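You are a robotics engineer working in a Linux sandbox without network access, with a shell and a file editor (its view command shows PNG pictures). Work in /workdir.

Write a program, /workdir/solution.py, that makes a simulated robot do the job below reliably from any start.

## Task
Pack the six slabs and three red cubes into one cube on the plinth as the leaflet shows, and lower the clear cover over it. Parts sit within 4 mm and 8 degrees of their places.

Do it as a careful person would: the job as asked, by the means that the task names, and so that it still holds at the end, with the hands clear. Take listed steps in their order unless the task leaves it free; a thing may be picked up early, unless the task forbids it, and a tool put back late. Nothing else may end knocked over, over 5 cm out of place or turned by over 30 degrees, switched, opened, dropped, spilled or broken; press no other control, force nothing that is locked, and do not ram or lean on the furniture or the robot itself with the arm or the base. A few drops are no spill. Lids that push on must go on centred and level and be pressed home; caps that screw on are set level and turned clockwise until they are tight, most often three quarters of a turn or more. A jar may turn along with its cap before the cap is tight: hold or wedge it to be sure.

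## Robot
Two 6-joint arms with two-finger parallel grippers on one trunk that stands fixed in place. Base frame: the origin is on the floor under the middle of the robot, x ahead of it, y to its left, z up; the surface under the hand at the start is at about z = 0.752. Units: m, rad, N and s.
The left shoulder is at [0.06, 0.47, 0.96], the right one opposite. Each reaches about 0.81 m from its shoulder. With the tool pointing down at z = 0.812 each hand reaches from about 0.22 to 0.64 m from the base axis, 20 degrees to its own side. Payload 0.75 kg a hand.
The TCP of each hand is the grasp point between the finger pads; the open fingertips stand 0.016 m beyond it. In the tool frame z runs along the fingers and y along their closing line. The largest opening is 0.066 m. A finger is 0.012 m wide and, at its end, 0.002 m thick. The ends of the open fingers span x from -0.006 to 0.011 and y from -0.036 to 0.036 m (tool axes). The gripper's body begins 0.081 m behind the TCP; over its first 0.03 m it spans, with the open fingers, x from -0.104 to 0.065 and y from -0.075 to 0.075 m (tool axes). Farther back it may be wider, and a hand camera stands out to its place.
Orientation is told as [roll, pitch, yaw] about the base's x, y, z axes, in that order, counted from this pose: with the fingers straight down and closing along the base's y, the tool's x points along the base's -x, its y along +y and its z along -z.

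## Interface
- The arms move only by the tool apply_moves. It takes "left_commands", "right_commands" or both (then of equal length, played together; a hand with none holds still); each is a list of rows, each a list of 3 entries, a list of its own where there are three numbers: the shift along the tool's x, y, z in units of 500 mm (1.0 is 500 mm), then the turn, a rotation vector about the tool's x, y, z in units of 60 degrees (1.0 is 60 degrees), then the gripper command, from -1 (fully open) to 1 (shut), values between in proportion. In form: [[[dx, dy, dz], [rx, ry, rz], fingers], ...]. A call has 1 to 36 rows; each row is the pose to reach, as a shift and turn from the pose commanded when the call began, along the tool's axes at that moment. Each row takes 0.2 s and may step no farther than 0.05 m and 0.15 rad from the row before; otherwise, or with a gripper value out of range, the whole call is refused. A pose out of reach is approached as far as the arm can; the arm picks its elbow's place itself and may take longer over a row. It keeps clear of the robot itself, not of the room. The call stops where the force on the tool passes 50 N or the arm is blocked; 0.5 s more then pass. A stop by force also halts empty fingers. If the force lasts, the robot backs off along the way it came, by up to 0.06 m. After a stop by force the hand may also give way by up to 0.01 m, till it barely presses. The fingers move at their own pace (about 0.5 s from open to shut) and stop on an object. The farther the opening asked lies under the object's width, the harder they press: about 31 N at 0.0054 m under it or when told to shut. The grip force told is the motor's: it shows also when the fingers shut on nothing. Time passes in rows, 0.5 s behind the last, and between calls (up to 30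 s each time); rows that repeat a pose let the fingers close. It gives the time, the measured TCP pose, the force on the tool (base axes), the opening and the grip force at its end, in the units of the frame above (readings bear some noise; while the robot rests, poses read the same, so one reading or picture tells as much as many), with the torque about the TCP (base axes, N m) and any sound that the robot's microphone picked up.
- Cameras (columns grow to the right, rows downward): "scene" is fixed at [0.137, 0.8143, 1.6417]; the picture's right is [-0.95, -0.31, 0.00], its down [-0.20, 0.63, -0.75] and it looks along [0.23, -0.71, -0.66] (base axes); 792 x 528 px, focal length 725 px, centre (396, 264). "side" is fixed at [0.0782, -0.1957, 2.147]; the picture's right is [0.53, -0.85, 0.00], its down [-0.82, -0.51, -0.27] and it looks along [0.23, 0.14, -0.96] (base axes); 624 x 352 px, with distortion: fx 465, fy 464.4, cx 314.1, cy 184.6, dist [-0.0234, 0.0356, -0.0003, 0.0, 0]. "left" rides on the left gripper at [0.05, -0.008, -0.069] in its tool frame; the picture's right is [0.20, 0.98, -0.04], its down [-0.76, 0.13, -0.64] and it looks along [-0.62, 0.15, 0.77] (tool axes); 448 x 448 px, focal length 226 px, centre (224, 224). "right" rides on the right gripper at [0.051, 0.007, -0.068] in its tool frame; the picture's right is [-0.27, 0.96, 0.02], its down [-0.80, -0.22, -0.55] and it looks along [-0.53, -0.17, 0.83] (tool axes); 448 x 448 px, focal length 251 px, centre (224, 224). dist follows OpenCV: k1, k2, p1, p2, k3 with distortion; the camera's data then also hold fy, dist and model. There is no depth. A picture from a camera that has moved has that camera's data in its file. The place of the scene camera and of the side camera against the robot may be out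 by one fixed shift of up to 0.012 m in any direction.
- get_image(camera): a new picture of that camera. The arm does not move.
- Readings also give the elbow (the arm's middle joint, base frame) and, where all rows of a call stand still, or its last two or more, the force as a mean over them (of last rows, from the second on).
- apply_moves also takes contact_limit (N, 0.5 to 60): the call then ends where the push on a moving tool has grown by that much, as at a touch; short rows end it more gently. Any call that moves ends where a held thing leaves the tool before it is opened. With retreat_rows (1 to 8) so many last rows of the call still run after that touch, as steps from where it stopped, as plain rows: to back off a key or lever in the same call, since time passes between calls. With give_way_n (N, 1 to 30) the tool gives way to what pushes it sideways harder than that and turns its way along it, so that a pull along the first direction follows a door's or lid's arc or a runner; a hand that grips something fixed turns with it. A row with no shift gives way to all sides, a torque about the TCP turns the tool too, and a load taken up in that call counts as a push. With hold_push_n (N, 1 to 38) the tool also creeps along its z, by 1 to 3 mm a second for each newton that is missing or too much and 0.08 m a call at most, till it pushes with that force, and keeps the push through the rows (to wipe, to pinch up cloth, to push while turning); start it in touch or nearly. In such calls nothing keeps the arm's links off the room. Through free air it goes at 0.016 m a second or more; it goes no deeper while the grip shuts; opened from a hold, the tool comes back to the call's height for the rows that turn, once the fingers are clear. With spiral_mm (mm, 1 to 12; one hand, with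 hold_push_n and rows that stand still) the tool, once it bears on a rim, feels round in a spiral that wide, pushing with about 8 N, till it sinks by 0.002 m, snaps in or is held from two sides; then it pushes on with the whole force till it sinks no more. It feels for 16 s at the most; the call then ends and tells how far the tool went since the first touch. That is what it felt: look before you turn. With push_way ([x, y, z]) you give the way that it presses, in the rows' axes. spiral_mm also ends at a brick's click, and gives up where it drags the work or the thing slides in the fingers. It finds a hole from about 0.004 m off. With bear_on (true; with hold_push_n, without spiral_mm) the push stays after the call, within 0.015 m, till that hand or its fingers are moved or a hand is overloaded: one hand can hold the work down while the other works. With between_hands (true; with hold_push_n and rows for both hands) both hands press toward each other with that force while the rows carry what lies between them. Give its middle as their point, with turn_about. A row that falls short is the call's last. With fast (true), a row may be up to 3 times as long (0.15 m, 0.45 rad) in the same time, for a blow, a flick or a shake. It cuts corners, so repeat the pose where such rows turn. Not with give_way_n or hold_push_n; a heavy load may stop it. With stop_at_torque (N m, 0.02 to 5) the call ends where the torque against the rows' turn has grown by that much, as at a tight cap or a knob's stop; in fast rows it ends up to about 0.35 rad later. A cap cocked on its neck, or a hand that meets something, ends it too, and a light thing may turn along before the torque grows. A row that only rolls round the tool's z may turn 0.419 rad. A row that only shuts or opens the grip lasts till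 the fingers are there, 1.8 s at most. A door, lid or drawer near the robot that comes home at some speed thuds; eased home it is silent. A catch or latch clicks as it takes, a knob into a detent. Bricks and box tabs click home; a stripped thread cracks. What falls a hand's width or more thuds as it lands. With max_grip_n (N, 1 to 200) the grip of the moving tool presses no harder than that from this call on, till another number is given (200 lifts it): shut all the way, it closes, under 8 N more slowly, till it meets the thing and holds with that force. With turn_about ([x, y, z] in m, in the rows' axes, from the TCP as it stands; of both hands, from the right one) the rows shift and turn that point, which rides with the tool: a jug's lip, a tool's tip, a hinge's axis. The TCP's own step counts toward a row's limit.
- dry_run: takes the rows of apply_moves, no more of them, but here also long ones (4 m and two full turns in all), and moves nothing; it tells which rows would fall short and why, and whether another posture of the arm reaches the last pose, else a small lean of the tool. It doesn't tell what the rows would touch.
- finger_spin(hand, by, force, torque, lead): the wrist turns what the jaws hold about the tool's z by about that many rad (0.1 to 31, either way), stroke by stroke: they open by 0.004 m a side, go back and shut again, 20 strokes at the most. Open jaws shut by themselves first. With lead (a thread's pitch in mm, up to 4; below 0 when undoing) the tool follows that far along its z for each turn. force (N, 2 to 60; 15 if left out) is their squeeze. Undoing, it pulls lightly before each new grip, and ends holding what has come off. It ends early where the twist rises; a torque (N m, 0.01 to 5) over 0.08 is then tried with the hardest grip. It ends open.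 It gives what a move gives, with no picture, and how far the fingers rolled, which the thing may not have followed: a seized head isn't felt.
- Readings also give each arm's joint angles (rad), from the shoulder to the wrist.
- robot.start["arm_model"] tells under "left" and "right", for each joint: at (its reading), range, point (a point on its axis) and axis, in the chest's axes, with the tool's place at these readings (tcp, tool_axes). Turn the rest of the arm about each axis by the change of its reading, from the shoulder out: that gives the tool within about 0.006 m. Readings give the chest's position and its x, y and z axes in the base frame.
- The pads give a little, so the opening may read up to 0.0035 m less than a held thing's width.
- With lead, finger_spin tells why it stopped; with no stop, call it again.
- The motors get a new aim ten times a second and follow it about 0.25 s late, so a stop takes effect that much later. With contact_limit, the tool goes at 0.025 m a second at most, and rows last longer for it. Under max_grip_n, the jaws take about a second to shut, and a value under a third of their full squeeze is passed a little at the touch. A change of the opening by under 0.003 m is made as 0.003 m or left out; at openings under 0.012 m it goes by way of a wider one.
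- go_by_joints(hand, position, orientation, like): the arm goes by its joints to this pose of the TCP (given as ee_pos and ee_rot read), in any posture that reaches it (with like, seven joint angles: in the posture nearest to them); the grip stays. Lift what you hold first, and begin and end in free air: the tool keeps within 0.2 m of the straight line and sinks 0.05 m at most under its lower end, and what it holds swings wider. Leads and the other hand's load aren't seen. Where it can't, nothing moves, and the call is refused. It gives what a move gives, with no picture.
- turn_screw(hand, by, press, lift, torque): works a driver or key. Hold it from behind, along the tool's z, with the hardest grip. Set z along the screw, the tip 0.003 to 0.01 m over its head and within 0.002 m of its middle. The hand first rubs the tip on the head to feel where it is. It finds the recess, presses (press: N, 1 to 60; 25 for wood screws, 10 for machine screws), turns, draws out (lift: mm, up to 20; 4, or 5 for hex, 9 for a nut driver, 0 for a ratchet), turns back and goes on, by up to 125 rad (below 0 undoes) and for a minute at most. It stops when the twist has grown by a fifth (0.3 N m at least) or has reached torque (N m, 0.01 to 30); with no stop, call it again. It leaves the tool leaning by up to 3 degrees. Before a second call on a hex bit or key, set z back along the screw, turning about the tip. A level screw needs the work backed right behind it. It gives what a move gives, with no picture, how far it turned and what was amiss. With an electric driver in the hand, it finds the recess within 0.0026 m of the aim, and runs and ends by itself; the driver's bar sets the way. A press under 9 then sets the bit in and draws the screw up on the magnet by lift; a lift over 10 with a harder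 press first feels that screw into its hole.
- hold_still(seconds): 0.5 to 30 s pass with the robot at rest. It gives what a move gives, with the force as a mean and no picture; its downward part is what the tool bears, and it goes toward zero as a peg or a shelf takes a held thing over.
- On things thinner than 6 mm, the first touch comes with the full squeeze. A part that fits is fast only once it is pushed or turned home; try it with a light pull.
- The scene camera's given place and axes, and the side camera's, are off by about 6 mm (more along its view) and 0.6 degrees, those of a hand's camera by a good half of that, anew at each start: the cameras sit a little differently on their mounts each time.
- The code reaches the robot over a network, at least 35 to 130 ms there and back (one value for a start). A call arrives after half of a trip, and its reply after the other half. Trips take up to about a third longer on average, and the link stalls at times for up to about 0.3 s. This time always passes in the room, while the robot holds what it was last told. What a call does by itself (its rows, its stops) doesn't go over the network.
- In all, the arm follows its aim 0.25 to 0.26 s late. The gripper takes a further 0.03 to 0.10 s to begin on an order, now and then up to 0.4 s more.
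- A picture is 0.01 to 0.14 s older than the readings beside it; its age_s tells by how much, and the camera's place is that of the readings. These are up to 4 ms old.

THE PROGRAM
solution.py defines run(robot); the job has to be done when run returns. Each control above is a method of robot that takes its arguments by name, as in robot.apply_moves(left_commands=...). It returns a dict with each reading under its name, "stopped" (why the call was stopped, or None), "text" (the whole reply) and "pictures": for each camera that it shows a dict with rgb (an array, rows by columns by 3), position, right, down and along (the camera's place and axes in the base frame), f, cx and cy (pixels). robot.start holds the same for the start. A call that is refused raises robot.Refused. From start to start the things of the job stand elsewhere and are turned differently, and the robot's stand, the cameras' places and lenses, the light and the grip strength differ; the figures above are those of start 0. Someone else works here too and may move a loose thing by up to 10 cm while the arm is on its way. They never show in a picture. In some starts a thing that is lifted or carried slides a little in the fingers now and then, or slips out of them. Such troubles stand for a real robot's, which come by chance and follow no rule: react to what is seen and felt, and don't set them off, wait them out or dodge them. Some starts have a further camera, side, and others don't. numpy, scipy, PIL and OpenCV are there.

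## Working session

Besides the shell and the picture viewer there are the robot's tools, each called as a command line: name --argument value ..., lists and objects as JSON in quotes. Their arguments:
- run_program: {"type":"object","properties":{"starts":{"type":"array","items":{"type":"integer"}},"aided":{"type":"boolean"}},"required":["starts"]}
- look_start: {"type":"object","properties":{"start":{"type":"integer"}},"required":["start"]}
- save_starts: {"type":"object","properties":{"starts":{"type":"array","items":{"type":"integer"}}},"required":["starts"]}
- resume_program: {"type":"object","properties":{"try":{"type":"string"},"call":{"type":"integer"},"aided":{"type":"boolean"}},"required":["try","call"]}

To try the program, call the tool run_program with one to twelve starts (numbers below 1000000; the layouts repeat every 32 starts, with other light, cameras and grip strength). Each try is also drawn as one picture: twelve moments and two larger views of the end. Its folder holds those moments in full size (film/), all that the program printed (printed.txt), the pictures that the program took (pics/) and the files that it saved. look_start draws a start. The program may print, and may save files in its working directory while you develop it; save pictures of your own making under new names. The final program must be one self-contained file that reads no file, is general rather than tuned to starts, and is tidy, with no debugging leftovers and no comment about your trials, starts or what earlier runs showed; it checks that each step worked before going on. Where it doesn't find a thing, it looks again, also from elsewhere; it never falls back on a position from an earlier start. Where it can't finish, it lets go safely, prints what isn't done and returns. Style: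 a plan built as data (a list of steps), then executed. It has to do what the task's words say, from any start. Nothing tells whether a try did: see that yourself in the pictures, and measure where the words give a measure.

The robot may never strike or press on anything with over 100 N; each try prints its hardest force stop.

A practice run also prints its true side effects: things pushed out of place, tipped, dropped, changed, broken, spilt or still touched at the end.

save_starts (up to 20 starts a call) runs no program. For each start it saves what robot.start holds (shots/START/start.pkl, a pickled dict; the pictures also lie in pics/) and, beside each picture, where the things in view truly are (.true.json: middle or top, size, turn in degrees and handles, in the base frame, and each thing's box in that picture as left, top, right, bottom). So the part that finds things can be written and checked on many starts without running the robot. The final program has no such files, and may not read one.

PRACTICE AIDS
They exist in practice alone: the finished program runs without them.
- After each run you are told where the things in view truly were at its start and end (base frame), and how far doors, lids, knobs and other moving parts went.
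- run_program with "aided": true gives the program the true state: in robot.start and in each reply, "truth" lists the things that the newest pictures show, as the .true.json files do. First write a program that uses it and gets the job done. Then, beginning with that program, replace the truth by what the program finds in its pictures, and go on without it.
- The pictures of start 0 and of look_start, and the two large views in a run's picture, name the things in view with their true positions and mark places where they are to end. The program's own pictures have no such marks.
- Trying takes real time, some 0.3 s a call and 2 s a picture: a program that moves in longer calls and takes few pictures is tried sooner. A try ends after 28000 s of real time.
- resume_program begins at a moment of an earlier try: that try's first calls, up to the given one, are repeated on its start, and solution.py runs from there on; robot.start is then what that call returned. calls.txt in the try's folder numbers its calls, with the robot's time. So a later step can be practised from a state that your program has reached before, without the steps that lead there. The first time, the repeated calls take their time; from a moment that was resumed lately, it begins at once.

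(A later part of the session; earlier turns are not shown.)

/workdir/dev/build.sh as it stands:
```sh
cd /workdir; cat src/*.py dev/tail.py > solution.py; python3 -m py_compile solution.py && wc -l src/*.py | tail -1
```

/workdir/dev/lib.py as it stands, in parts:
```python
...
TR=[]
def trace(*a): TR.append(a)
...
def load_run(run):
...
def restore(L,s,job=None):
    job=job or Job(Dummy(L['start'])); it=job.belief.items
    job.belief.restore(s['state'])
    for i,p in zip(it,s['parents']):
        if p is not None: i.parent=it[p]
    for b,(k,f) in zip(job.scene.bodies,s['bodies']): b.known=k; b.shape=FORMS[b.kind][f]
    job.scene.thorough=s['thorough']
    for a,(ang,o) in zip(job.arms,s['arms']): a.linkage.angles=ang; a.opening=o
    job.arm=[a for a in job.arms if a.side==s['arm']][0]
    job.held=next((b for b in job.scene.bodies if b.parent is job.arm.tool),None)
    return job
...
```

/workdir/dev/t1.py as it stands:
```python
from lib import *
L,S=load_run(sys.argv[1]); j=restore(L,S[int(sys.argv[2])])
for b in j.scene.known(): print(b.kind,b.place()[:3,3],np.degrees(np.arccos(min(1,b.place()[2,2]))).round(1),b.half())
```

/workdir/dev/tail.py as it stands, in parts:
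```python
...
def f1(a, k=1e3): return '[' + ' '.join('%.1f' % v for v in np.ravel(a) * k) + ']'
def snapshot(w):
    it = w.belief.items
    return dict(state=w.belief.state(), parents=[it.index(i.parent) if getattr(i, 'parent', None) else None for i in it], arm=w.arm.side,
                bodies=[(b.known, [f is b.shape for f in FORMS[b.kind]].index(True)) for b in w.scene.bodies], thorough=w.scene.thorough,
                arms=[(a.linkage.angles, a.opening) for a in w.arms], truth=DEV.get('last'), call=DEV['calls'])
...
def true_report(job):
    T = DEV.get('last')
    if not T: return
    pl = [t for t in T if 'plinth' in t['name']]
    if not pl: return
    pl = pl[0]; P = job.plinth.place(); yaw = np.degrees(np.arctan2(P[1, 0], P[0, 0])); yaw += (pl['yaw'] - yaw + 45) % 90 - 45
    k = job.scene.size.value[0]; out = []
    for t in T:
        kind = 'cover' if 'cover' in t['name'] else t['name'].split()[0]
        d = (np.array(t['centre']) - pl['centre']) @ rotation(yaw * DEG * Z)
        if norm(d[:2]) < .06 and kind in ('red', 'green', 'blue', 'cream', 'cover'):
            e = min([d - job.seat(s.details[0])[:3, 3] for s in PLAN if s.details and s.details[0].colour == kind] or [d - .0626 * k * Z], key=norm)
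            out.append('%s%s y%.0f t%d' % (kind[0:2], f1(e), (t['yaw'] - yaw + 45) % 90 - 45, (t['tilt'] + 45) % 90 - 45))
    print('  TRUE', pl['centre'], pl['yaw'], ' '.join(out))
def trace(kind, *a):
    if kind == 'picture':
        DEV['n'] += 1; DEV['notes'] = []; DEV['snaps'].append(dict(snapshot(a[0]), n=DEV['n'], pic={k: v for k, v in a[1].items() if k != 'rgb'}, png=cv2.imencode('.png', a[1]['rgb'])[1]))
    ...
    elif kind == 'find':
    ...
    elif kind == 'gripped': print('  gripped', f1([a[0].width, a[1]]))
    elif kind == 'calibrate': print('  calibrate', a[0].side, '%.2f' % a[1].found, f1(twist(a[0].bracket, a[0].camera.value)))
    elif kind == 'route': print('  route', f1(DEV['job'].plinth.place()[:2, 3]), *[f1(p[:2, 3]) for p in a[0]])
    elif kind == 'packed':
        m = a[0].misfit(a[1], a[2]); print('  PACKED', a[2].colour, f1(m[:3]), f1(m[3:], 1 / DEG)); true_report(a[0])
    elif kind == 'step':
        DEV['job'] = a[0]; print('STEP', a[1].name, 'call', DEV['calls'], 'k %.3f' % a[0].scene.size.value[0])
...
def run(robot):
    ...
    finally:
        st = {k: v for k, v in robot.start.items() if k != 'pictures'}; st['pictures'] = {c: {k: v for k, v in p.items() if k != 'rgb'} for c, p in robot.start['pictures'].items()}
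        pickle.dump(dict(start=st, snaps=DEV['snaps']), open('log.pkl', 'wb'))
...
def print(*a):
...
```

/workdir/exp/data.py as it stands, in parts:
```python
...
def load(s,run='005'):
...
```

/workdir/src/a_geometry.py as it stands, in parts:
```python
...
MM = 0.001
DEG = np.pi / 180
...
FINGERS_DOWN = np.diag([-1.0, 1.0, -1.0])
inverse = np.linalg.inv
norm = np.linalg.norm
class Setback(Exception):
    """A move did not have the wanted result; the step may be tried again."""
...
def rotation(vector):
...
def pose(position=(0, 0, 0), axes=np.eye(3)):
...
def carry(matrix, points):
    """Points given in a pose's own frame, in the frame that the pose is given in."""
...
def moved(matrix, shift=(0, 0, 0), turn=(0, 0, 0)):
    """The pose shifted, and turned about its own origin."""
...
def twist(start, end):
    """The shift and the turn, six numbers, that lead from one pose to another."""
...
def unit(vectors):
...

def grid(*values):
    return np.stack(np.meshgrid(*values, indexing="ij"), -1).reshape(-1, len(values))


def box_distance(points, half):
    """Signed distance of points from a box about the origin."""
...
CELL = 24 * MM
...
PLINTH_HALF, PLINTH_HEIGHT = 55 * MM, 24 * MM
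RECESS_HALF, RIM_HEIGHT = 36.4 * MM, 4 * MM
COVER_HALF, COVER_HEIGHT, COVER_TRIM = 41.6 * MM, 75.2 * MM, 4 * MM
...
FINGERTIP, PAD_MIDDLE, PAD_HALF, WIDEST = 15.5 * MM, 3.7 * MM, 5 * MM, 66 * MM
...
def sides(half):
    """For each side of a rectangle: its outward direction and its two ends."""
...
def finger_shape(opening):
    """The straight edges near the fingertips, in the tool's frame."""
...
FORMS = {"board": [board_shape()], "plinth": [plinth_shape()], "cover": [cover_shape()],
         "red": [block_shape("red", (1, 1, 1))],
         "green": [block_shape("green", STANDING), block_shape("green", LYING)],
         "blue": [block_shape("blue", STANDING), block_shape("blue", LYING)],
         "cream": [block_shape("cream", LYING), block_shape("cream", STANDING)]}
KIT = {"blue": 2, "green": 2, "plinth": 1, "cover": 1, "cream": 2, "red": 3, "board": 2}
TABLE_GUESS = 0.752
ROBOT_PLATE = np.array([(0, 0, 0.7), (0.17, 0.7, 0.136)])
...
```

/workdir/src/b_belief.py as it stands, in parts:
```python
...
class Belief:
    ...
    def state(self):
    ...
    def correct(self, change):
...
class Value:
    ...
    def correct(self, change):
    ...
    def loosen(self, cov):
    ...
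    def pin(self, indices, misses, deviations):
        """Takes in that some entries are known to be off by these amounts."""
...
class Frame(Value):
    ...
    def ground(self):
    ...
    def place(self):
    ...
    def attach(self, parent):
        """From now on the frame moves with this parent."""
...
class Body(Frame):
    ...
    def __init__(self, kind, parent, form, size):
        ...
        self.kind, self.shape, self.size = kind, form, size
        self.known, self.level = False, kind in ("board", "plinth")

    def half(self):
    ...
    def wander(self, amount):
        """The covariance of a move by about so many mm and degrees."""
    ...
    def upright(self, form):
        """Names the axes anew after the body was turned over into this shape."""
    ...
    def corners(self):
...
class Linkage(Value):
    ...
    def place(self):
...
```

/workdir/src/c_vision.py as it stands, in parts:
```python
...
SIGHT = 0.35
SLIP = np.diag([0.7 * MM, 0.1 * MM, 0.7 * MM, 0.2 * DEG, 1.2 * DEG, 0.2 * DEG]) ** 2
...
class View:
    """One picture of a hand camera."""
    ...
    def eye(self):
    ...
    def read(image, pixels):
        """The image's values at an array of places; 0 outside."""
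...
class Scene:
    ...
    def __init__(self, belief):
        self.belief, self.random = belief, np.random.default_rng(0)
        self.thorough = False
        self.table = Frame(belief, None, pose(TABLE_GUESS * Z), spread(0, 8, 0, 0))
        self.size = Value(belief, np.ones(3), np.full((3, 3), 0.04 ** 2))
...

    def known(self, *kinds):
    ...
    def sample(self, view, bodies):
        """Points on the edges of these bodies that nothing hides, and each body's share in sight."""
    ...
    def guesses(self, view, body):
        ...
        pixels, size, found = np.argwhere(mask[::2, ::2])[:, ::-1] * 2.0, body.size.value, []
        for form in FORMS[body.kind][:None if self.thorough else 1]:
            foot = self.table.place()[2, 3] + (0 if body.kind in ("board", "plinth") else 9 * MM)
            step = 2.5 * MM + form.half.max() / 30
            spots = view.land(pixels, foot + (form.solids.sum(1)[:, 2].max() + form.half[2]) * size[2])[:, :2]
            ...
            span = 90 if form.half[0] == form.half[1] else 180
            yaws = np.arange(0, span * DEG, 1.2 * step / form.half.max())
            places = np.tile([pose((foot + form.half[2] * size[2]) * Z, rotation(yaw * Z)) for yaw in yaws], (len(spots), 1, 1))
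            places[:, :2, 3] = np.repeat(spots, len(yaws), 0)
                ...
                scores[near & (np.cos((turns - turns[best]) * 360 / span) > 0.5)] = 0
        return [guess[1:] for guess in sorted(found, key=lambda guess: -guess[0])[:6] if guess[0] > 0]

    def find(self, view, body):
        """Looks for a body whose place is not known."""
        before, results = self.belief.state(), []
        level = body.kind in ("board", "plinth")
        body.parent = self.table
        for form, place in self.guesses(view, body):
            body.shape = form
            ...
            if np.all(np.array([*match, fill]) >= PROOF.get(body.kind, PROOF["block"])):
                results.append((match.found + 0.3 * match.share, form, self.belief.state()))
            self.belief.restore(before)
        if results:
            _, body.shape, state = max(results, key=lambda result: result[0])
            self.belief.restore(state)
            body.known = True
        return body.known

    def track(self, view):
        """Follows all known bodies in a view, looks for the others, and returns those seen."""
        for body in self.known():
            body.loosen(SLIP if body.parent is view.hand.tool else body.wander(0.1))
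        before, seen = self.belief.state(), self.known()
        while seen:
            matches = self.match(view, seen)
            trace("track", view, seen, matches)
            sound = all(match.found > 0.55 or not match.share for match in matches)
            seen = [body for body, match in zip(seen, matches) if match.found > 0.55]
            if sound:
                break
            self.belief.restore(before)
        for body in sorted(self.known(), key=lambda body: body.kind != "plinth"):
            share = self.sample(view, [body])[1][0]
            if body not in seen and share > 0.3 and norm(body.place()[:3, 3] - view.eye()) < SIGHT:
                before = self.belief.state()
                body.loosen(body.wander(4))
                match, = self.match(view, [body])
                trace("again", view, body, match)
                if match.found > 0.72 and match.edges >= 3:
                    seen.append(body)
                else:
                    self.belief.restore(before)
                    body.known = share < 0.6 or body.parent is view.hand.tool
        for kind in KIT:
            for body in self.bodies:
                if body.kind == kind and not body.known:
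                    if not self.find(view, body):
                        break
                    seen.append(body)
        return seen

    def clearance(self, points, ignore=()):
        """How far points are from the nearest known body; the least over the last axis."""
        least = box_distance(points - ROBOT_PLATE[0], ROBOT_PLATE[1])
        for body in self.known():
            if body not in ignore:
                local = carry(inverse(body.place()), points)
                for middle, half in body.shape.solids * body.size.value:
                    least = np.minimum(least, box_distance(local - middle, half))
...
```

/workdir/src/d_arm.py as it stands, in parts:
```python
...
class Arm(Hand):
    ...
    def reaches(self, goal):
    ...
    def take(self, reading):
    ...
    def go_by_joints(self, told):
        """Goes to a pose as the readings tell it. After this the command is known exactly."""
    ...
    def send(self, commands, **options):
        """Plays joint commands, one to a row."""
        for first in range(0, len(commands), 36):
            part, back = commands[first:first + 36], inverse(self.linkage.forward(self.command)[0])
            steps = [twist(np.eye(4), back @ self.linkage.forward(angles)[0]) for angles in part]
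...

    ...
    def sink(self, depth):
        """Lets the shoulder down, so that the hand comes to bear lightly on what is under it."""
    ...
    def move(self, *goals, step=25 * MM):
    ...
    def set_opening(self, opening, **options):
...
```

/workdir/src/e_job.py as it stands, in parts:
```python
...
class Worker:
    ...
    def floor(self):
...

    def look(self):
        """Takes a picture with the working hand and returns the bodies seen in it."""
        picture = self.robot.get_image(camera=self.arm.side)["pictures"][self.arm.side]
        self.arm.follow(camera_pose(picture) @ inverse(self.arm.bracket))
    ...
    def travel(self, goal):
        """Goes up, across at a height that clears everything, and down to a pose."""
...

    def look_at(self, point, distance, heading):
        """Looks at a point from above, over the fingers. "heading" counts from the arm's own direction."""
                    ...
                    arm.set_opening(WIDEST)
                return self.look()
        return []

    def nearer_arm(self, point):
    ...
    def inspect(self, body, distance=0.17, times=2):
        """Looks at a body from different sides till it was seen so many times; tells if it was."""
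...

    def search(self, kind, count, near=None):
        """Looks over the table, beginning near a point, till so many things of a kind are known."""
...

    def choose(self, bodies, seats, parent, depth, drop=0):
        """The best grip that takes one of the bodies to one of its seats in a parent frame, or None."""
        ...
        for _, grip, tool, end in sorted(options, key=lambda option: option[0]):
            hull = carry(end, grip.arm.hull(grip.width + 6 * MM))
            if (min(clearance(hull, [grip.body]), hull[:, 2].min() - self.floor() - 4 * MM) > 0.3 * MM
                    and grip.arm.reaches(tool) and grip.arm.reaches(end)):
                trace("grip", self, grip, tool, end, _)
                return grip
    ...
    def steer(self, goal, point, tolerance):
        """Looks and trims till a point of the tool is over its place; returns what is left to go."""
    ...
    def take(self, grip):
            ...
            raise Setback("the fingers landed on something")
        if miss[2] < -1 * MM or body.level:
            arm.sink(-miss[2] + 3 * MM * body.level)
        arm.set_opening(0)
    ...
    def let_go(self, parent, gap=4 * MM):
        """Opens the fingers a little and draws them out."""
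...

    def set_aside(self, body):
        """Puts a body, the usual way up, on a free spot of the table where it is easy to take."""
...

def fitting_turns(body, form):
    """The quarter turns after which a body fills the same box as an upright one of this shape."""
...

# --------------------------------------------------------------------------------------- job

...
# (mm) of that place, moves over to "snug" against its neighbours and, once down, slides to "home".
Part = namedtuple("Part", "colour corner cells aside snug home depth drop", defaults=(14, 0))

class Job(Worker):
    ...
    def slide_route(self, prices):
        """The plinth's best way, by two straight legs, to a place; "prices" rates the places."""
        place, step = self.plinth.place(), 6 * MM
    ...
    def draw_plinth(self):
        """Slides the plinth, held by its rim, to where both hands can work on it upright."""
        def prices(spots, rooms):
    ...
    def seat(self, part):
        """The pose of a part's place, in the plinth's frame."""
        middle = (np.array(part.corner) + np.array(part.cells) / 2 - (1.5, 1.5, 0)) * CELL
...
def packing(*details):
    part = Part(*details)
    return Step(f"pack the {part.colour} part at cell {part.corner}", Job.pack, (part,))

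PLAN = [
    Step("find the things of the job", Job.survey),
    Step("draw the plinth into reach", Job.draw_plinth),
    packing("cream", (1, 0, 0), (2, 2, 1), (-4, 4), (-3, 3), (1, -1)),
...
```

View /workdir/tmp/a.png

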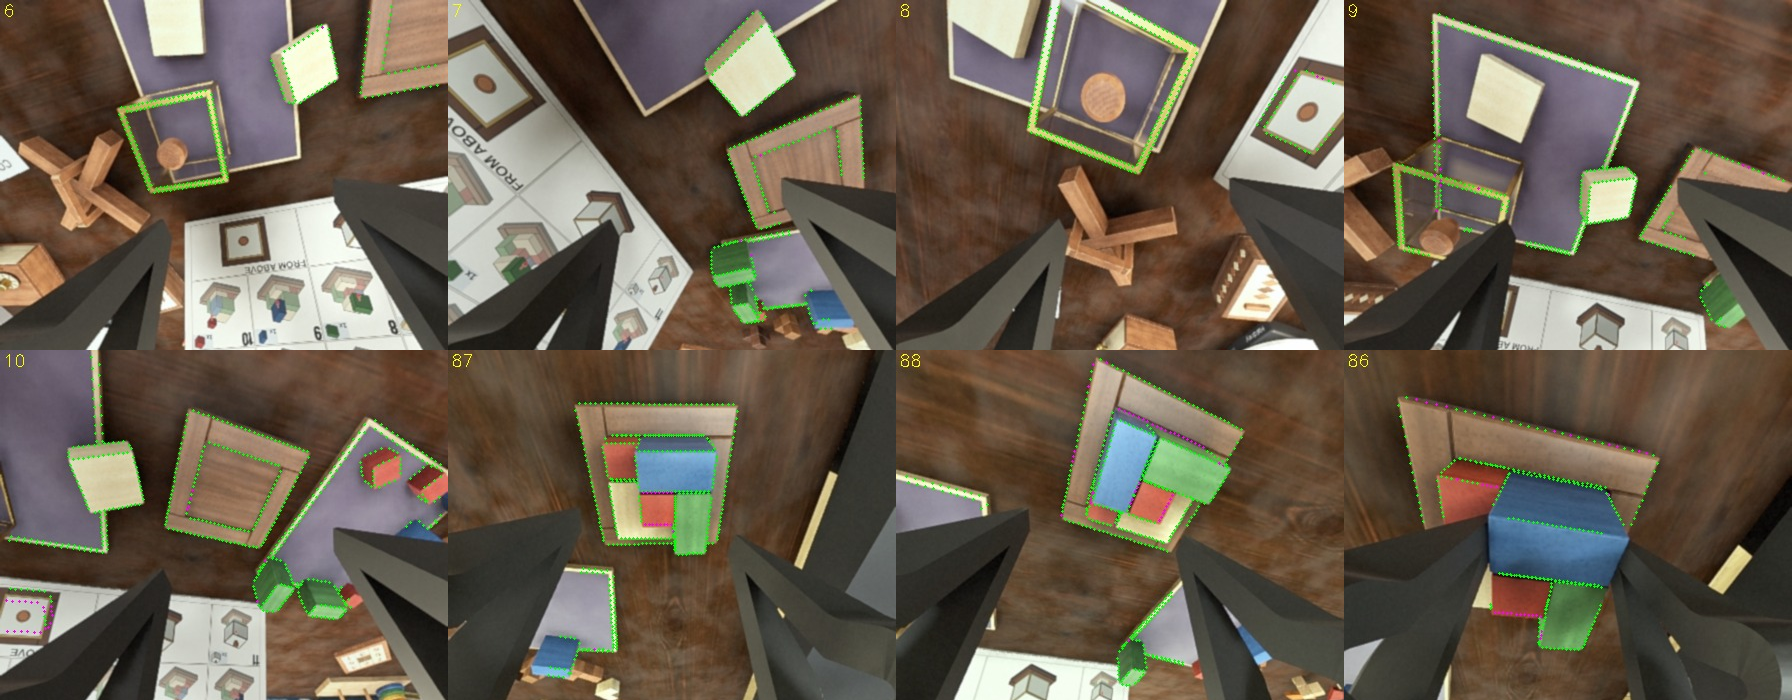

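```bash
cd /workdir && python3 - <<'EOF'
import re
def sub(path, old, new, n=1):
    s=open(path).read(); assert s.count(old)>=1, (path, old); open(path,'w').write(s.replace(old,new) if n==0 else s.replace(old,new,n))
open('dev/ed.py','w').write('''def sub(path, old, new):
    path='/workdir/'+path; s=open(path).read(); assert s.count(old)==1, (path, s.count(old), old); open(path,'w').write(s.replace(old,new))
''')
V='src/c_vision.py'
sub(V,"        self.thorough = False\n","        self.sought = None\n")
sub(V,"""        for form in FORMS[body.kind][:None if self.thorough else 1]:
            foot = self.table.place()[2, 3] + (0 if body.kind in ("board", "plinth") else 9 * MM)
""","""        levels = [0] if body.kind in FLAT else np.array([9, 23, 45, 68]) * MM
        stances = list(itertools.product(FORMS[body.kind], levels))
        for form, level in stances if body.kind == self.sought else stances[:1]:
            foot = self.table.place()[2, 3] + level
""")
sub(V,"""            yaws = np.arange(0, span * DEG, 1.2 * step / form.half.max())
""","""            yaws = heading_of(body.place()[:3, 0]) + np.arange(-span / 2 * DEG, span / 2 * DEG, 1.2 * step / form.half.max())
""")
sub(V,"""        return [guess[1:] for guess in sorted(found, key=lambda guess: -guess[0])[:6] if guess[0] > 0]
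""","""        found = [guess[1:] for guess in sorted(found, key=lambda guess: -guess[0]) if guess[0] > 0]
        return found[:14 if body.kind == self.sought else 6]
""")
sub(V,"""        before, results = self.belief.state(), []
        level = body.kind in ("board", "plinth")
        body.parent = self.table
""","""        body.attach(self.table)
        before, results = self.belief.state(), []
        level = body.level = body.kind in FLAT
""")
sub(V,"""            body.known = True
""","""            body.known, body.seen_from = True, []
""")
sub(V,"""            if body not in seen and share > 0.3 and norm(body.place()[:3, 3] - view.eye()) < SIGHT:
                before = self.belief.state()
                body.loosen(body.wander(4))
""","""            held, adrift = body.parent is view.hand.tool, body.parent in self.bodies and not body.parent.known
            if body not in seen and share > 0.3 and norm(body.place()[:3, 3] - view.eye()) < SIGHT and not adrift:
                before = self.belief.state()
                body.loosen(60 * SLIP + body.wander(1) if held else body.wander(4))
""")
sub(V,"body.known = share < 0.6 or body.parent is view.hand.tool","body.known = share < 0.6 or held")
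sub(V,"""                    seen.append(body)
        return seen
""","""                    seen.append(body)
        for body in seen:
            if all(norm(eye - view.eye()) > 0.04 for eye in body.seen_from):
                body.seen_from.append(view.eye())
        return seen
""")
sub('src/b_belief.py','''self.known, self.level = False, kind in ("board", "plinth")''','''self.known, self.level, self.seen_from = False, kind in FLAT, []''')
sub('src/a_geometry.py','''TABLE_GUESS =''','''FLAT = ("board", "plinth")
TABLE_GUESS =''')
sub('src/a_geometry.py','''def grid(''','''def heading_of(vector):
    return np.arctan2(vector[1], vector[0])


def grid(''')
sub('src/d_arm.py','''range(0, len(commands), 36):
            part, back = commands[first:first + 36]''','''range(0, len(commands), 21):
            part, back = commands[first:first + 21]''')
sub('dev/tail.py','thorough=w.scene.thorough','sought=w.scene.sought, level=[b.level for b in w.scene.bodies]')
sub('dev/lib.py',"    job.scene.thorough=s['thorough']\n","    job.scene.sought=s.get('sought')\n    for b,l in zip(job.scene.bodies,s.get('level',[])): b.level=l\n")
s=open('src/e_job.py').read()
i=s.index('# --------------------------------------------------------------------------------------- job')
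open('src/e_worker.py','w').write(s[:i]); open('src/f_job.py','w').write(s[i:])
import os; os.remove('src/e_job.py')
EOF
python3 - <<'EOF'
import json,glob,numpy as np,collections
R=collections.defaultdict(list)
for s in range(16):
    T={}
    for f in glob.glob(f'/workdir/shots/{s}/**/*.true.json',recursive=True):
        d=json.load(open(f)); d=d if isinstance(d,list) else d.get('things',d)
        for t in d: T[(t['name'],tuple(t.get('centre',[0,0,0])))]=t
    for (n,c),t in T.items(): R[n].append(list(c)+[t.get('tilt',0)])
for n,v in sorted(R.items()):
    v=np.array(v)
    if len(v)>5: print(n,len(v),v.min(0).round(2),v.max(0).round(2))
EOF
```

```text
blue slab 24 [0.42 0.08 0.78 0.  ] [0.6  0.3  0.79 0.  ]
clear cover 12 [ 0.5  -0.28  0.8   0.  ] [ 0.57 -0.09  0.82  0.  ]
cream slab 24 [ 0.37 -0.3   0.76  0.  ] [ 5.1e-01 -1.0e-02  7.8e-01  1.9e+01]
cube puzzle plinth 12 [ 0.39 -0.05  0.75  0.  ] [0.51 0.1  0.77 0.  ]
ell-shaped cube piece 8 [0.42 0.29 0.75 0.  ] [ 0.47  0.46  0.77 90.  ]
green slab 24 [0.44 0.04 0.78 0.  ] [0.61 0.32 0.79 0.  ]
left-screw cube piece 6 [0.49 0.27 0.76 0.  ] [ 0.55  0.44  0.77 90.  ]
purple parts board 18 [ 0.43 -0.24  0.74  0.  ] [0.51 0.29 0.76 0.  ]
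red cube 36 [0.37 0.05 0.75 0.  ] [ 0.61  0.39  0.78 90.  ]
```

```bash
cd /workdir && python3 - <<'EOF'
import sys; sys.path.insert(0,'dev')
from ed import sub
V='src/c_vision.py'
s=open(V).read()
i=s.index('    def track(self, view):'); j=s.index('    def clearance(')
s=s[:i]+'''    def track(self, view):
        """Follows all known bodies in a view, looks for the others, and returns those seen."""
        for body in self.known():
            body.loosen(SLIP if body.parent is view.hand.tool else body.wander(0.1))
        before, seen = self.belief.state(), dict.fromkeys(self.known())
        while seen:
            matches = self.match(view, list(seen))
            trace("track", view, seen, matches)
            seen = {body: match for body, match in zip(seen, matches) if match.found > 0.55}
            if len(seen) == sum(match.share > 0 for match in matches):
                break
            self.belief.restore(before)
        for body in sorted(self.known(), key=lambda body: body.kind != "plinth"):
            if body not in seen and (match := self.regain(view, body)):
                seen[body] = match
        for kind in KIT:
            for body in self.bodies:
                if body.kind == kind and not body.known:
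                    if not (match := self.find(view, body)):
                        break
                    seen[body] = match
        for body, match in seen.items():
            if match.share > 0.4 and match.found > 0.75 and all(norm(eye - view.eye()) > 0.025 for eye in body.seen_from):
                body.seen_from.append(view.eye())
        return seen

    def regain(self, view, body):
        """Looks round about for a body that is not where it should show; forgets it if it is gone."""
        share, held = self.sample(view, [body])[1][0], body.parent is view.hand.tool
        adrift = body.parent in self.bodies and not body.parent.known
        if share < 0.3 or norm(body.place()[:3, 3] - view.eye()) > SIGHT or adrift:
            return None
        before = self.belief.state()
        body.loosen(60 * SLIP + body.wander(1) if held else body.wander(4))
        match, = self.match(view, [body])
        trace("again", view, body, match)
        if match.found > 0.72 and match.edges >= 3:
            return match
        self.belief.restore(before)
        body.known = share < 0.6 or held
        return None

'''+s[j:]
open(V,'w').write(s)
sub(V,"results.append((match.found + 0.3 * match.share, form, self.belief.state()))","results.append((match, form, self.belief.state()))")
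sub(V,"""        if results:
            _, body.shape, state = max(results, key=lambda result: result[0])
            self.belief.restore(state)
            body.known, body.seen_from = True, []
        return body.known
""","""        if not results:
            return None
        match, body.shape, state = max(results, key=lambda result: result[0].found + 0.3 * result[0].share)
        self.belief.restore(state)
        body.known, body.seen_from = True, []
        return match
""")
W='src/e_worker.py'
s=open(W).read()
i=s.index('    def search(self'); j=s.index('    def choose(')
s=s[:i]+'''    def search(self, kind):
        """Looks round till all things of a kind were seen from several sides; tells if they were."""
        bodies = [body for body in self.scene.bodies if body.kind == kind]
        outlooks = [(spot, heading) for heading in (40, -50, 120)
                    for spot in grid((0.3, 0.43, 0.55), np.linspace(-0.34, 0.34, 5), (self.floor(),))]
        for count in range(len(outlooks)):
            for body in bodies:
                if body.known and len(body.seen_from) < 3:
                    self.inspect(body, 0.16 + norm(body.half()))
                    body.known &= len(body.seen_from) >= 2
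            lost = [body.place()[:3, 3] for body in bodies if not body.known]
            if not lost:
                return True
            last = np.r_[np.clip(lost[0][:2], (0.27, -0.4), (0.58, 0.4)), self.floor()]
            outlooks.sort(key=lambda outlook: norm(outlook[0] - last) + 0.2 * (outlook[1] == 120))
            spot, heading = outlooks.pop(0) if count > 1 else (last, 20 + 70 * count)
            self.use(self.nearer_arm(spot))
            self.look_at(spot, 0.26, heading * DEG, kind)
        return False

    def find_all(self):
        for kind in KIT:
            if kind != "board" and not self.search(kind):
                raise Setback(f"a {kind} thing is not to be found")

'''+s[j:]
i=s.index('    def set_aside(self'); j=s.index('def fitting_turns')
s=s[:i]+'''    def free_seats(self, body, form):
        """Poses on free spots of the table in which a body stands as this shape does, with prices."""
        spots = grid((0.25, 0.28, 0.31, 0.34), np.r_[-0.3:-0.11:0.03, 0.12:0.31:0.03], (form.half[2] * body.size.value[2],))
        rooms = self.scene.clearance(carry(self.table.place(), spots * (X + Y))[:, None] + np.outer((0.005, 0.04), Z), [body])
        prices = (0.08 / np.clip(rooms - norm(form.half[:2]), 1e-3, 0.08)) ** 2 + abs(spots[:, 1]) - 3 * spots[:, 0]
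        best = [np.where(spots[:, 1] * sign > 0, prices, np.inf).argmin() for sign in (-1, 1)]
        return [(pose(spots[index], rotation(yaw * Z) @ turn), prices[index])
                for index in best for yaw in np.array([0, 45, 90, 135]) * DEG for turn in fitting_turns(body, form)]

    def set_down(self, seat):
        self.place(seat, self.table, [(14 * Z, 5), (0 * Z, 5)])
        self.arm.sink(3 * MM)
        self.let_go(self.table)

    def set_aside(self, body):
        """Puts a body, the usual way up, on a free spot of the table; tells if there was a way to."""
        form = FORMS[body.kind][0]
        seats = self.free_seats(body, form)
        grip = self.choose([body], lambda _: seats, self.table, 13 * MM)
        if grip:
            self.take(grip)
            self.set_down(grip.seat)
            body.upright(form)
            self.inspect(body)
        return bool(grip)

    def free_hand(self):
        """After a setback: sets down what the hand still holds, or notes that it has lost it."""
        arm, body = self.arm, self.held
        if not body:
            return
        arm.set_opening(0)
        body.seen_from = []
        if arm.opening < self.width - 4 * MM:
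            body.attach(self.table)
            self.held = None
        elif carry(body.place(), body.corners())[:, 2].min() < self.floor() + 8 * MM:
            self.let_go(self.table)
        else:
            ends = [(seat, price, self.table.place() @ seat @ inverse(body.value)) for seat, price in self.free_seats(body, body.shape)]
            self.set_down(min(ends, key=lambda end: end[1] + 100 * (not self.has_room(arm, end[2], body, self.width)))[0])

    def has_room(self, arm, tool, body, opening):
        """Whether an arm reaches a pose, and touches nothing there but this body."""
        hull = carry(tool, arm.hull(opening + 6 * MM))
        return min(self.scene.clearance(hull, [body]), hull[:, 2].min() - self.floor() - 4 * MM) > 0.3 * MM and arm.reaches(tool)

    def shove(self, body, goal, height):
        """Pushes a body toward a pose with both fingertips, on a side or astride a corner.

        They touch it this high over its middle. Tells if there was a way to.
        """
        half, start = body.half(), pose(body.place()[:3, 3], goal[:3, :3])
        way, options = unit(carry(inverse(start), goal[:3, 3]) * (X + Y)), []
        for arm, yaw, lean in itertools.product(self.arms, range(0, 360, 45 if body.kind == "plinth" else 90), (25, 30, 35, 40, 45)):
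            ahead, across = rotation(yaw * DEG * Z).T[:2]
            opening = min(2 * abs(across) @ half - 12 * MM, WIDEST - 2 * MM)
            spot = height * Z - ahead * (abs(ahead) @ half - opening / 2 * (yaw % 90 > 0))
            axes = rotation(yaw * DEG * Z) @ rotation(-lean * DEG * Y) @ FINGERS_DOWN
            hold = pose(spot - axes @ (PAD_MIDDLE - PAD_HALF, 0, FINGERTIP), axes)
            poses = [start @ moved(hold, -12 * MM * ahead), goal @ hold, goal @ moved(hold, -10 * MM * ahead)]
            room = self.scene.clearance(carry(poses[0], arm.hull(opening)))
            if way @ ahead > 0.7 and room > 4 * MM and all(self.has_room(arm, tool, body, opening) for tool in poses[::2]) and arm.reaches(poses[1]):
                options.append((0.01 / min(room, 0.008) + lean / 50 - 20 * way @ ahead - 1.5 * (yaw % 90 > 0) + 0.3 * (arm is not self.arm), arm, opening, poses))
        if options:
            _, arm, opening, (ready, end, back) = min(options, key=lambda option: option[0])
            trace("shove", arm.side, body.kind, (goal - start)[:3, 3] * 1e3, _)
            self.use(arm)
            self.travel(moved(ready, 60 * MM * Z))
            arm.set_opening(opening)
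            arm.move(ready, step=10 * MM)
            self.steer(lambda: ready, FINGERTIP * Z, 3 * MM)
            arm.move(end, step=5 * MM)
            body.correct(np.r_[(goal - start)[:3, 3] * (X + Y) @ body.ground()[:3, :3], 0, 0, 0])
            body.loosen(body.wander(1 + norm((goal - start)[:3, 3]) / 0.02))
            arm.move(back, moved(back, 30 * MM * Z), step=8 * MM)
        return bool(options)


'''+s[j:]
open(W,'w').write(s)
sub(W,"""            hull = carry(end, grip.arm.hull(grip.width + 6 * MM))
            if (min(clearance(hull, [grip.body]), hull[:, 2].min() - self.floor() - 4 * MM) > 0.3 * MM
                    and grip.arm.reaches(tool) and grip.arm.reaches(end)):
""","""            if self.has_room(grip.arm, end, grip.body, grip.width) and grip.arm.reaches(tool):
""")
sub(W,'''    def look(self):
        """Takes a picture with the working hand and returns the bodies seen in it."""
''','''    def look(self, sought=None):
        """Takes a picture with the working hand and returns the bodies seen in it."""
        self.scene.sought = sought
''')
sub(W,"def look_at(self, point, distance, heading):","def look_at(self, point, distance, heading, sought=None):")
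sub(W,"""                return self.look()
""","""                return self.look(sought)
""")
sub(W,"if miss[2] < -1 * MM or body.level:\n            arm.sink(-miss[2] + 3 * MM * body.level)","body.level = body.kind in FLAT\n        if miss[2] < -1 * MM or body.level:\n            arm.sink(-miss[2] + 3 * MM * body.level)")
EOF
cat > src/f_job.py <<'EOF'
# --------------------------------------------------------------------------------------- job

# A part's place is given by its lowest cell and its cells along x, y and z. It comes down "aside"
# (mm) of that place, moves over to "snug" against its neighbours and, once down, slides to "home".
# The fingers reach "depth" down its sides and let it go "drop" over its place.
Part = namedtuple("Part", "colour corner cells aside snug home depth drop", defaults=(14, 0))

LEAFLET = [
    Part("cream", (1, 0, 0), (2, 2, 1), (-4, 4), (-3, 3), (1, -1)),
    Part("red", (0, 0, 0), (1, 1, 1), (-4, 4), (1.5, 3), (0.5, -1), 13),
    Part("red", (1, 1, 1), (1, 1, 1), (-0.5, 0.5), (-0.5, 0.5), (-0.5, 0.5)),
    Part("green", (1, 2, 0), (2, 1, 2), (-3, 5), (-3, -1.5), (1, -0.5), 16),
    Part("blue", (0, 1, 0), (1, 2, 2), (-5, 4), (1.5, -1.5), (1.5, -1.5), 16),
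    Part("cream", (0, 1, 2), (2, 2, 1), (0, 0), (0, 0), (0, 0)),
    Part("green", (0, 0, 1), (2, 1, 2), (0, -4), (0, 0), (0, 0), 16),
    Part("blue", (2, 0, 1), (1, 2, 2), (4, -4), (0, 0), (0, 0), 16),
    Part("red", (2, 2, 2), (1, 1, 1), (4, 4), (0.3, 0.3), (0.3, 0.3), 6.5, 6.5),
]


class Job(Worker):
    def __init__(self, robot):
        super().__init__(robot)
        self.plinth, self.cover = (next(body for body in self.scene.bodies if body.kind == kind) for kind in ("plinth", "cover"))
        self.origin = None
        self.calibrated = self.drawn = self.closed = False

    def survey(self):
        if not self.calibrated:
            for arm in self.arms:
                arm.go_by_joints(arm.rest)
            for arm in self.arms:
                self.use(arm)
                self.calibrate()
                for x, y, distance, heading in ((0.5, 0.2, 0.33, 30), (0.55, 0.14, 0.27, -40), (0.53, 0.27, 0.27, 80),
                                                (0.41, 0.18, 0.26, 10), (0.45, 0.02, 0.27, 20)):
                    self.look_at(np.array([x, y * arm.sign, self.floor()]), distance, heading * DEG)
            self.calibrated = True
        self.find_all()
        self.search("board")
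        self.origin = self.plinth.place()[:3, 3]

    def surveyed(self):
        return self.origin is not None

    def calibrate(self):
        """Finds how the hand's camera sits from where it sees the fingers, against the leaflet."""
        arm = self.arm
        ahead = rotation(-25 * DEG * arm.sign * Z) @ rotation(-35 * DEG * Y) @ FINGERS_DOWN
        arm.move(pose((0.5, 0.11 * arm.sign - 0.04, self.floor() + 0.22), ahead))
        for opening in (0.6 * WIDEST, WIDEST):
            arm.set_opening(opening)
            arm.fingers.shape = finger_shape(arm.opening)
            picture = self.robot.get_image(camera=arm.side)["pictures"][arm.side]
            before = self.belief.state()
            match, = self.scene.match(View(picture, arm), [arm.fingers])
            trace("calibrate", arm, match)
            if match.found < 0.75:
                self.belief.restore(before)

    def slide_route(self, prices):
        """The plinth's best way, by two straight legs, to a place; "prices" rates the places."""
        place, step = self.plinth.place(), 6 * MM
        rim = np.vstack([np.linspace(a, b, 12) for _, a, b in sides(self.plinth.half())]) - 6 * MM * Z
        shifts = grid(np.arange(-45, 46), np.arange(-25, 26), (0,)) * step
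        rooms = self.scene.clearance(carry(place, rim) + shifts[:, None], [self.plinth] + self.on_plinth())
        tolls = (np.maximum(10 * MM - rooms, 0) / (5 * MM)).reshape(91, 51) ** 2
        ends = prices(place[:3, 3] + shifts) + (np.maximum(0.02 - rooms, 0) / 0.01) ** 2
        routes = []
        for index in np.argsort(ends + 5 * norm(shifts, axis=1))[:40]:
            bends = np.vstack([shifts[index], shifts[::3]])
            ways = np.concatenate([np.linspace(0 * bends, bends, 15), np.linspace(bends, shifts[index], 15)])
            cells = np.int32(np.round(ways / step))
            legs = np.repeat([norm(bends, axis=1), norm(bends - shifts[index], axis=1)], 15, 0) / 15
            costs = (legs * (5 + 30 * tolls[cells[..., 0] + 45, cells[..., 1] + 25])).sum(0) + ends[index]
            costs[0] -= 0.05
            routes.append((costs.min(), [bends[costs.argmin()], shifts[index]]))
        return [moved(place, shift) for shift in min(routes, key=lambda route: route[0])[1]]

    def on_plinth(self):
        inward = inverse(self.plinth.place())
        return [body for body in self.scene.known() if body.kind not in FLAT and body is not self.held
                and (abs(inward @ body.place())[:2, 3] < self.plinth.half()[:2] + 8 * MM).all()]

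    def draw_plinth(self):
        """Slides the plinth, held by its rim, to where both hands can work on it upright."""
        def prices(spots):
            reach = np.max([norm((spots - arm.shoulder)[:, :2], axis=1) for arm in self.arms], 0)
            return (np.maximum(reach - 0.545, 0) / 0.015) ** 2 + (np.maximum(0.335 - spots[:, 0], 0) / 0.02) ** 2

        self.inspect(self.plinth, 0.2)
        self.find_all()
        for body in self.on_plinth():
            self.set_aside(body)
        route = self.slide_route(prices)
        trace("route", route)
        seat = inverse(self.table.place()) @ route[-1]
        grip = self.choose([self.plinth], lambda _: [(seat, 0)], self.table, RIM_HEIGHT)
        if not grip:
            return self.make_room([self.plinth])
        self.take(grip)
        self.look()
        self.arm.move(*(place @ inverse(self.plinth.value) for place in route), step=8 * MM)
        self.look()
        self.let_go(self.table)
        self.drawn = self.inspect(self.plinth, 0.2) and norm(twist(self.plinth.place(), route[-1])[:2]) < 15 * MM

    def plinth_drawn(self):
        return self.drawn

    def make_room(self, bodies):
        """Sets aside the loose thing that is nearest to one of these bodies."""
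        def distance(other):
            return min(norm((other.place() - body.place())[:2, 3]) - body.half()[0] for body in bodies) - other.half()[0]

        loose = [body for body in self.scene.known() if not body.level and body not in bodies + self.on_plinth()]
        if not any(self.set_aside(body) for body in sorted(loose, key=distance) if distance(body) < 0.05):
            raise Setback(f"there is no way to take the {bodies[0].kind} thing")

    def seat(self, part):
        """The pose of a part's place, in the plinth's frame."""
        middle = (np.array(part.corner) + np.array(part.cells) / 2 - (1.5, 1.5, 0)) * CELL
        middle[2] += PLINTH_HEIGHT / 2 - RIM_HEIGHT
        return pose(middle * self.scene.size.value, rotation(90 * DEG * Z * (part.cells[0] < part.cells[1])))

    def misfit(self, body, seat):
        """The shift and turn from a seat on the plinth to a body, in the plinth's axes."""
        place, form = inverse(self.plinth.place()) @ body.place(), FORMS[body.kind][0]
        return min((twist(seat @ pose(axes=turn), place) for turn in fitting_turns(body, form)), key=norm)

    def occupant(self, part, shift=3 * MM, turn=6 * DEG):
        """The body that is in a part's place, within these limits, or None."""
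        for body in self.on_plinth():
            if body.kind == part.colour:
                miss = self.misfit(body, self.seat(part))
                if norm(miss[:3]) < shift and norm(miss[3:]) < turn:
                    return body
        return None

    def packed(self, part):
        return self.closed or bool(self.occupant(part))

    def audit(self, body):
        """Looks anew at all that is on the plinth. What lies flat in its place is from now on taken to."""
        for other in self.on_plinth():
            other.attach(self.plinth)
            other.loosen(other.wander(0.7))
        self.plinth.loosen(self.plinth.wander(1))
        if not self.inspect(body, times=3):
            body.known = False
        for part in LEAFLET:
            other = self.occupant(part, 8 * MM, 15 * DEG)
            if other and not other.level:
                miss = self.misfit(other, self.seat(part))
                if abs(miss[2]) < 1.8 * MM and norm(miss[3:5]) * other.half()[0] < 1.2 * MM:
                    other.pin([2, 3, 4], -miss[2:5], [0.4 * MM, 0.3 * DEG, 0.3 * DEG])
                    other.level = True
        trace("audit", self)

    def nudge(self, part):
        """Pushes a part that lies flat but a little off into its place; tells if there was a way to."""
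        body = self.occupant(part, 8 * MM, 15 * DEG)
        if not body or not body.level:
            return False
        miss = self.misfit(body, self.seat(part))
        miss[abs(miss[:2]).argmin()] = 0
        goal = self.plinth.place() @ moved(body.value, -miss[:3], -miss[3:])
        if not self.shove(body, goal, CELL / 2 - body.half()[2] + 3 * MM * (part.corner[2] == 0)):
            return False
        self.audit(body)
        return True

    def pack(self, part):
        """Puts a part in its place, or does the next thing that this needs."""
        def seats(body):
            return [(self.seat(part) @ pose(axes=turn), 0) for turn in fitting_turns(body, FORMS[part.colour][0]) if turn[2, 2] == 1]

        self.find_all()
        earlier = [self.occupant(other) for other in LEAFLET[:LEAFLET.index(part)]]
        if not all(earlier) or self.packed(part) or self.nudge(part):
            return
        strays = sorted(set(self.on_plinth()) - set(earlier), key=lambda body: -body.place()[2, 3])
        spare = strays or [body for body in self.scene.known(part.colour) if body not in earlier]
        grip = None
        if len(strays) < 2 and spare[0].kind == part.colour:
            grip = self.choose(spare, seats, self.plinth, part.depth * MM, (part.drop + 1) * MM)
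        if not grip:
            return any(self.set_aside(body) for body in spare) or self.make_room(spare)
        self.take(grip)
        tops = [(inverse(self.plinth.place()) @ body.place())[2, 3] + body.half()[2] for body in earlier]
        foot = self.seat(part)[2, 3] - grip.body.half()[2]
        clear = max(max(tops + [0]) - foot, 10 * MM) / MM + 6
        way = [(np.r_[part.aside, clear], 1.3), (np.r_[part.aside, part.drop + 9], 2),
               (np.r_[part.snug, part.drop + 7], 1.0), (np.r_[part.snug, part.drop], 3)]
        if part.home != part.snug:
            way.append((np.r_[part.home, part.drop], 3))
        self.place(grip.seat, self.plinth, way)
        self.arm.sink(2.5 * MM)
        self.let_go(self.plinth)
        grip.body.correct(np.r_[-part.drop * MM * Z, 0, 0, 0])
        self.audit(grip.body)

    def cover_seat(self):
        return pose((PLINTH_HEIGHT + COVER_HEIGHT) / 2 * Z * self.scene.size.value)

    def lower_cover(self):
        self.find_all()
        if not all(map(self.packed, LEAFLET)):
            return
        seats = [(self.cover_seat() @ pose(axes=turn), 0) for turn in fitting_turns(self.cover, self.cover.shape)]
        grip = self.choose([self.cover], lambda _: seats, self.plinth, 14 * MM)
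        if not grip:
            return self.set_aside(self.cover) or self.make_room([self.cover])
        self.take(grip)
        top = (3 * CELL - RIM_HEIGHT) * self.scene.size.value[2] / MM
        self.place(grip.seat, self.plinth, [(height * Z, tolerance) for height, tolerance in (
            (top + 16, 1.5), (top + 6, 0.8), (top - 8, 1.2), (top - 18, 1.2), (top - 32, 1.2), (18, 1.2), (6, 1.2), (0, 3))])
        self.arm.sink(2.5 * MM)
        self.let_go(self.plinth)
        seen = self.inspect(self.cover, 0.22)
        miss = self.misfit(self.cover, self.cover_seat())
        self.closed = seen and norm(miss[:3]) < 4 * MM and norm(miss[3:]) < 5 * DEG
        trace("audit", self)

    def covered(self):
        return self.closed

    def return_plinth(self):
        """Pushes the plinth one stretch of the way to where it stood."""
        route = self.slide_route(lambda spots: (norm((spots - self.origin)[:, :2], axis=1) / 0.02) ** 4)
        trace("route", route)
        place = self.plinth.place()
        shift = next((goal - place)[:3, 3] for goal in route if goal is route[-1] or norm((goal - place)[:3, 3]) > 0.02)
        if not self.shove(self.plinth, moved(place, shift * min(1, 0.07 / norm(shift))), 4 * MM):
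            raise Setback("there is no room to push the plinth")
        self.inspect(self.plinth, 0.25)
        self.search("plinth")
        trace("audit", self)

    def plinth_returned(self):
        return self.surveyed() and norm((self.plinth.place()[:3, 3] - self.origin)[:2]) < 0.036

    def withdraw(self):
        self.use(None)

    def withdrawn(self):
        return self.arm is None


Step = namedtuple("Step", "name action done details", defaults=((),))

PLAN = [
    Step("find the things of the job", Job.survey, Job.surveyed),
    Step("draw the plinth into reach", Job.draw_plinth, Job.plinth_drawn),
    *(Step(f"pack the {part.colour} part at cell {part.corner}", Job.pack, Job.packed, (part,)) for part in LEAFLET),
    Step("lower the cover over the cube", Job.lower_cover, Job.covered),
    Step("push the plinth back to where it stood", Job.return_plinth, Job.plinth_returned),
    Step("take the hands clear", Job.withdraw, Job.withdrawn),
]
MOST_ATTEMPTS = 6


def run(robot):
    """Always works at the first step that is not done, so that what came undone is mended."""
    job, attempts = Job(robot), dict.fromkeys(PLAN, 0)
    while undone := [step for step in PLAN if not step.done(job, *step.details)]:
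        step = undone[0]
        attempts[step] += 1
        trace("step", job, step)
        try:
            job.free_hand()
            if attempts[step] > MOST_ATTEMPTS:
                job.withdraw()
            else:
                step.action(job, *step.details)
        except (Setback, robot.Refused) as setback:
            print(f"Setback in '{step.name}': {setback}")
        if attempts[step] > MOST_ATTEMPTS:
            print("Not done:", "; ".join(step.name for step in undone if not step.done(job, *step.details)))
            return
    print("The cube is packed and covered.")
EOF
python3 - <<'EOF'
import sys; sys.path.insert(0,'/workdir/dev')
from ed import sub
sub('dev/tail.py',"""    elif kind == 'packed':
        m = a[0].misfit(a[1], a[2]); print('  PACKED', a[2].colour, f1(m[:3]), f1(m[3:], 1 / DEG)); true_report(a[0])
""","""    elif kind == 'audit':
        j = a[0]; ms = [(p.colour, j.misfit(j.occupant(p, .012, 9), j.seat(p))) for p in LEAFLET if j.occupant(p, .012, 9)] + [('co', j.misfit(j.cover, j.cover_seat()))] * (j.cover in j.on_plinth())
        print('  SEEN', f1(j.plinth.place()[:2, 3]), ' '.join('%s%s y%.0f t%.0f' % (c[:2], f1(m[:3]), m[5] / DEG, norm(m[3:5]) / DEG) for c, m in ms)); true_report(j)
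""")
sub('dev/tail.py',"""            e = min([d - job.seat(s.details[0])[:3, 3] for s in PLAN if s.details and s.details[0].colour == kind] or [d - .0626 * k * Z], key=norm)
            out.append('%s%s y%.0f t%d' % (kind[0:2], f1(e), (t['yaw'] - yaw + 45) % 90 - 45, (t['tilt'] + 45) % 90 - 45))
    print('  TRUE', pl['centre'], pl['yaw'], ' '.join(out))""","""            i, e = min([(i, d - job.seat(p)[:3, 3]) for i, p in enumerate(LEAFLET) if p.colour == kind] or [(9, d - .0626 * k * Z)], key=lambda q: norm(q[1]))
            out.append((i, '%s%s y%.0f t%d' % (kind[0:2], f1(e), (t['yaw'] - yaw + 45) % 90 - 45, (t['tilt'] + 45) % 90 - 45)))
    print('  TRUE', f1(pl['centre'][:2]), ' '.join(o for _, o in sorted(out)))""")
EOF
bash dev/build.sh
cat > dev/t2.py <<'EOF'
from lib import *
L,S=load_run('007_start0'); j=restore(L,S[88])
j.origin=np.array([.478,-.009,.76]); j.cover.attach(j.plinth); j.cover.value=j.cover_seat()
class Stop(Exception): pass
def use(a): raise Stop
j.use=use
for b in j.scene.known():
    if b.kind not in FLAT and b not in j.on_plinth(): b.known=False
for yaw in range(0,90,15):
    j.plinth.value=moved(j.plinth.value,turn=15*DEG*Z); t=time.time()
    try: j.return_plinth()
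    except Stop: print(TR[-1],time.time()-t)
    except Setback as e: print(e)
print([s.done(j,*s.details) for s in PLAN])
EOF
cd dev; OPENBLAS_NUM_THREADS=1 python3 t2.py
```

```text
 1511 total
there is no room to push the plinth
there is no room to push the plinth
there is no room to push the plinth
there is no room to push the plinth
there is no room to push the plinth
there is no room to push the plinth
[True, False, True, True, True, True, True, False, False, False, False, False, np.False_, False]
```

```bash
cd /workdir/dev && cat >> t2.py <<'EOF'
body=j.plinth; half=body.half(); start=body.place(); print(start)
for arm, yaw, lean in itertools.product(j.arms[:1], range(0, 360, 45), (20,25, 30, 35, 40, 45)):
    ahead, across = rotation(yaw * DEG * Z).T[:2]
    if (start[:3,:3]@ahead)[0]<.6: continue
    opening = min(2 * abs(across) @ half - 12 * MM, WIDEST - 2 * MM)
    spot = 4*MM * Z - ahead * (abs(ahead) @ half - opening / 2 * (yaw % 90 > 0))
    axes = rotation(yaw * DEG * Z) @ rotation(-lean * DEG * Y) @ FINGERS_DOWN
    hold = pose(spot - axes @ (PAD_MIDDLE - PAD_HALF, 0, FINGERTIP), axes)
    p=start @ moved(hold, -12 * MM * ahead); H=carry(p,arm.hull(opening))
    print(yaw,lean,(start[:3,:3]@ahead)[:2],np.array([box_distance(H-ROBOT_PLATE[0],ROBOT_PLATE[1]).min(),j.scene.clearance(H),H[:,2].min()-j.floor()])*1e3,[a.reaches(p) for a in j.arms])
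EOF
OPENBLAS_NUM_THREADS=1 python3 t2.py | tail -23
```

```text
[True, False, True, True, True, True, True, False, False, False, False, False, np.False_, False]
[[-0.997 -0.074  0.007  0.327]
 [ 0.074 -0.997  0.004  0.001]
 [ 0.007  0.004  1.     0.764]
 [ 0.     0.     0.     1.   ]]
135 20 [ 0.653 -0.758] [ 0.466  0.466 12.679] [True, False]
135 25 [ 0.653 -0.758] [-4.424 -4.424 11.872] [True, False]
135 30 [ 0.653 -0.758] [-7.617 -7.617 11.098] [True, False]
135 35 [ 0.653 -0.758] [-10.287 -10.287  10.361] [True, False]
135 40 [ 0.653 -0.758] [-12.415 -12.415   9.668] [True, False]
135 45 [ 0.653 -0.758] [-13.984 -13.984   9.024] [True, False]
180 20 [ 0.997 -0.074] [-12.989 -12.989  13.189] [True, True]
180 25 [ 0.997 -0.074] [-22.576 -22.576  12.381] [True, True]
180 30 [ 0.997 -0.074] [-26.127 -26.127  11.604] [True, True]
180 35 [ 0.997 -0.074] [-28.772 -28.772  10.866] [True, True]
180 40 [ 0.997 -0.074] [-30.521 -30.521  10.17 ] [True, True]
180 45 [ 0.997 -0.074] [-31.612 -31.612   9.523] [True, True]
225 20 [0.758 0.653] [ 0.937  0.937 13.283] [False, True]
225 25 [0.758 0.653] [-7.586 -7.586 12.475] [False, True]
225 30 [0.758 0.653] [-16.566 -16.566  11.698] [False, True]
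225 35 [0.758 0.653] [-20.208 -20.208  10.958] [False, True]
225 40 [0.758 0.653] [-22.668 -22.668  10.262] [False, True]
225 45 [0.758 0.653] [-24.478 -24.478   9.615] [False, True]
```

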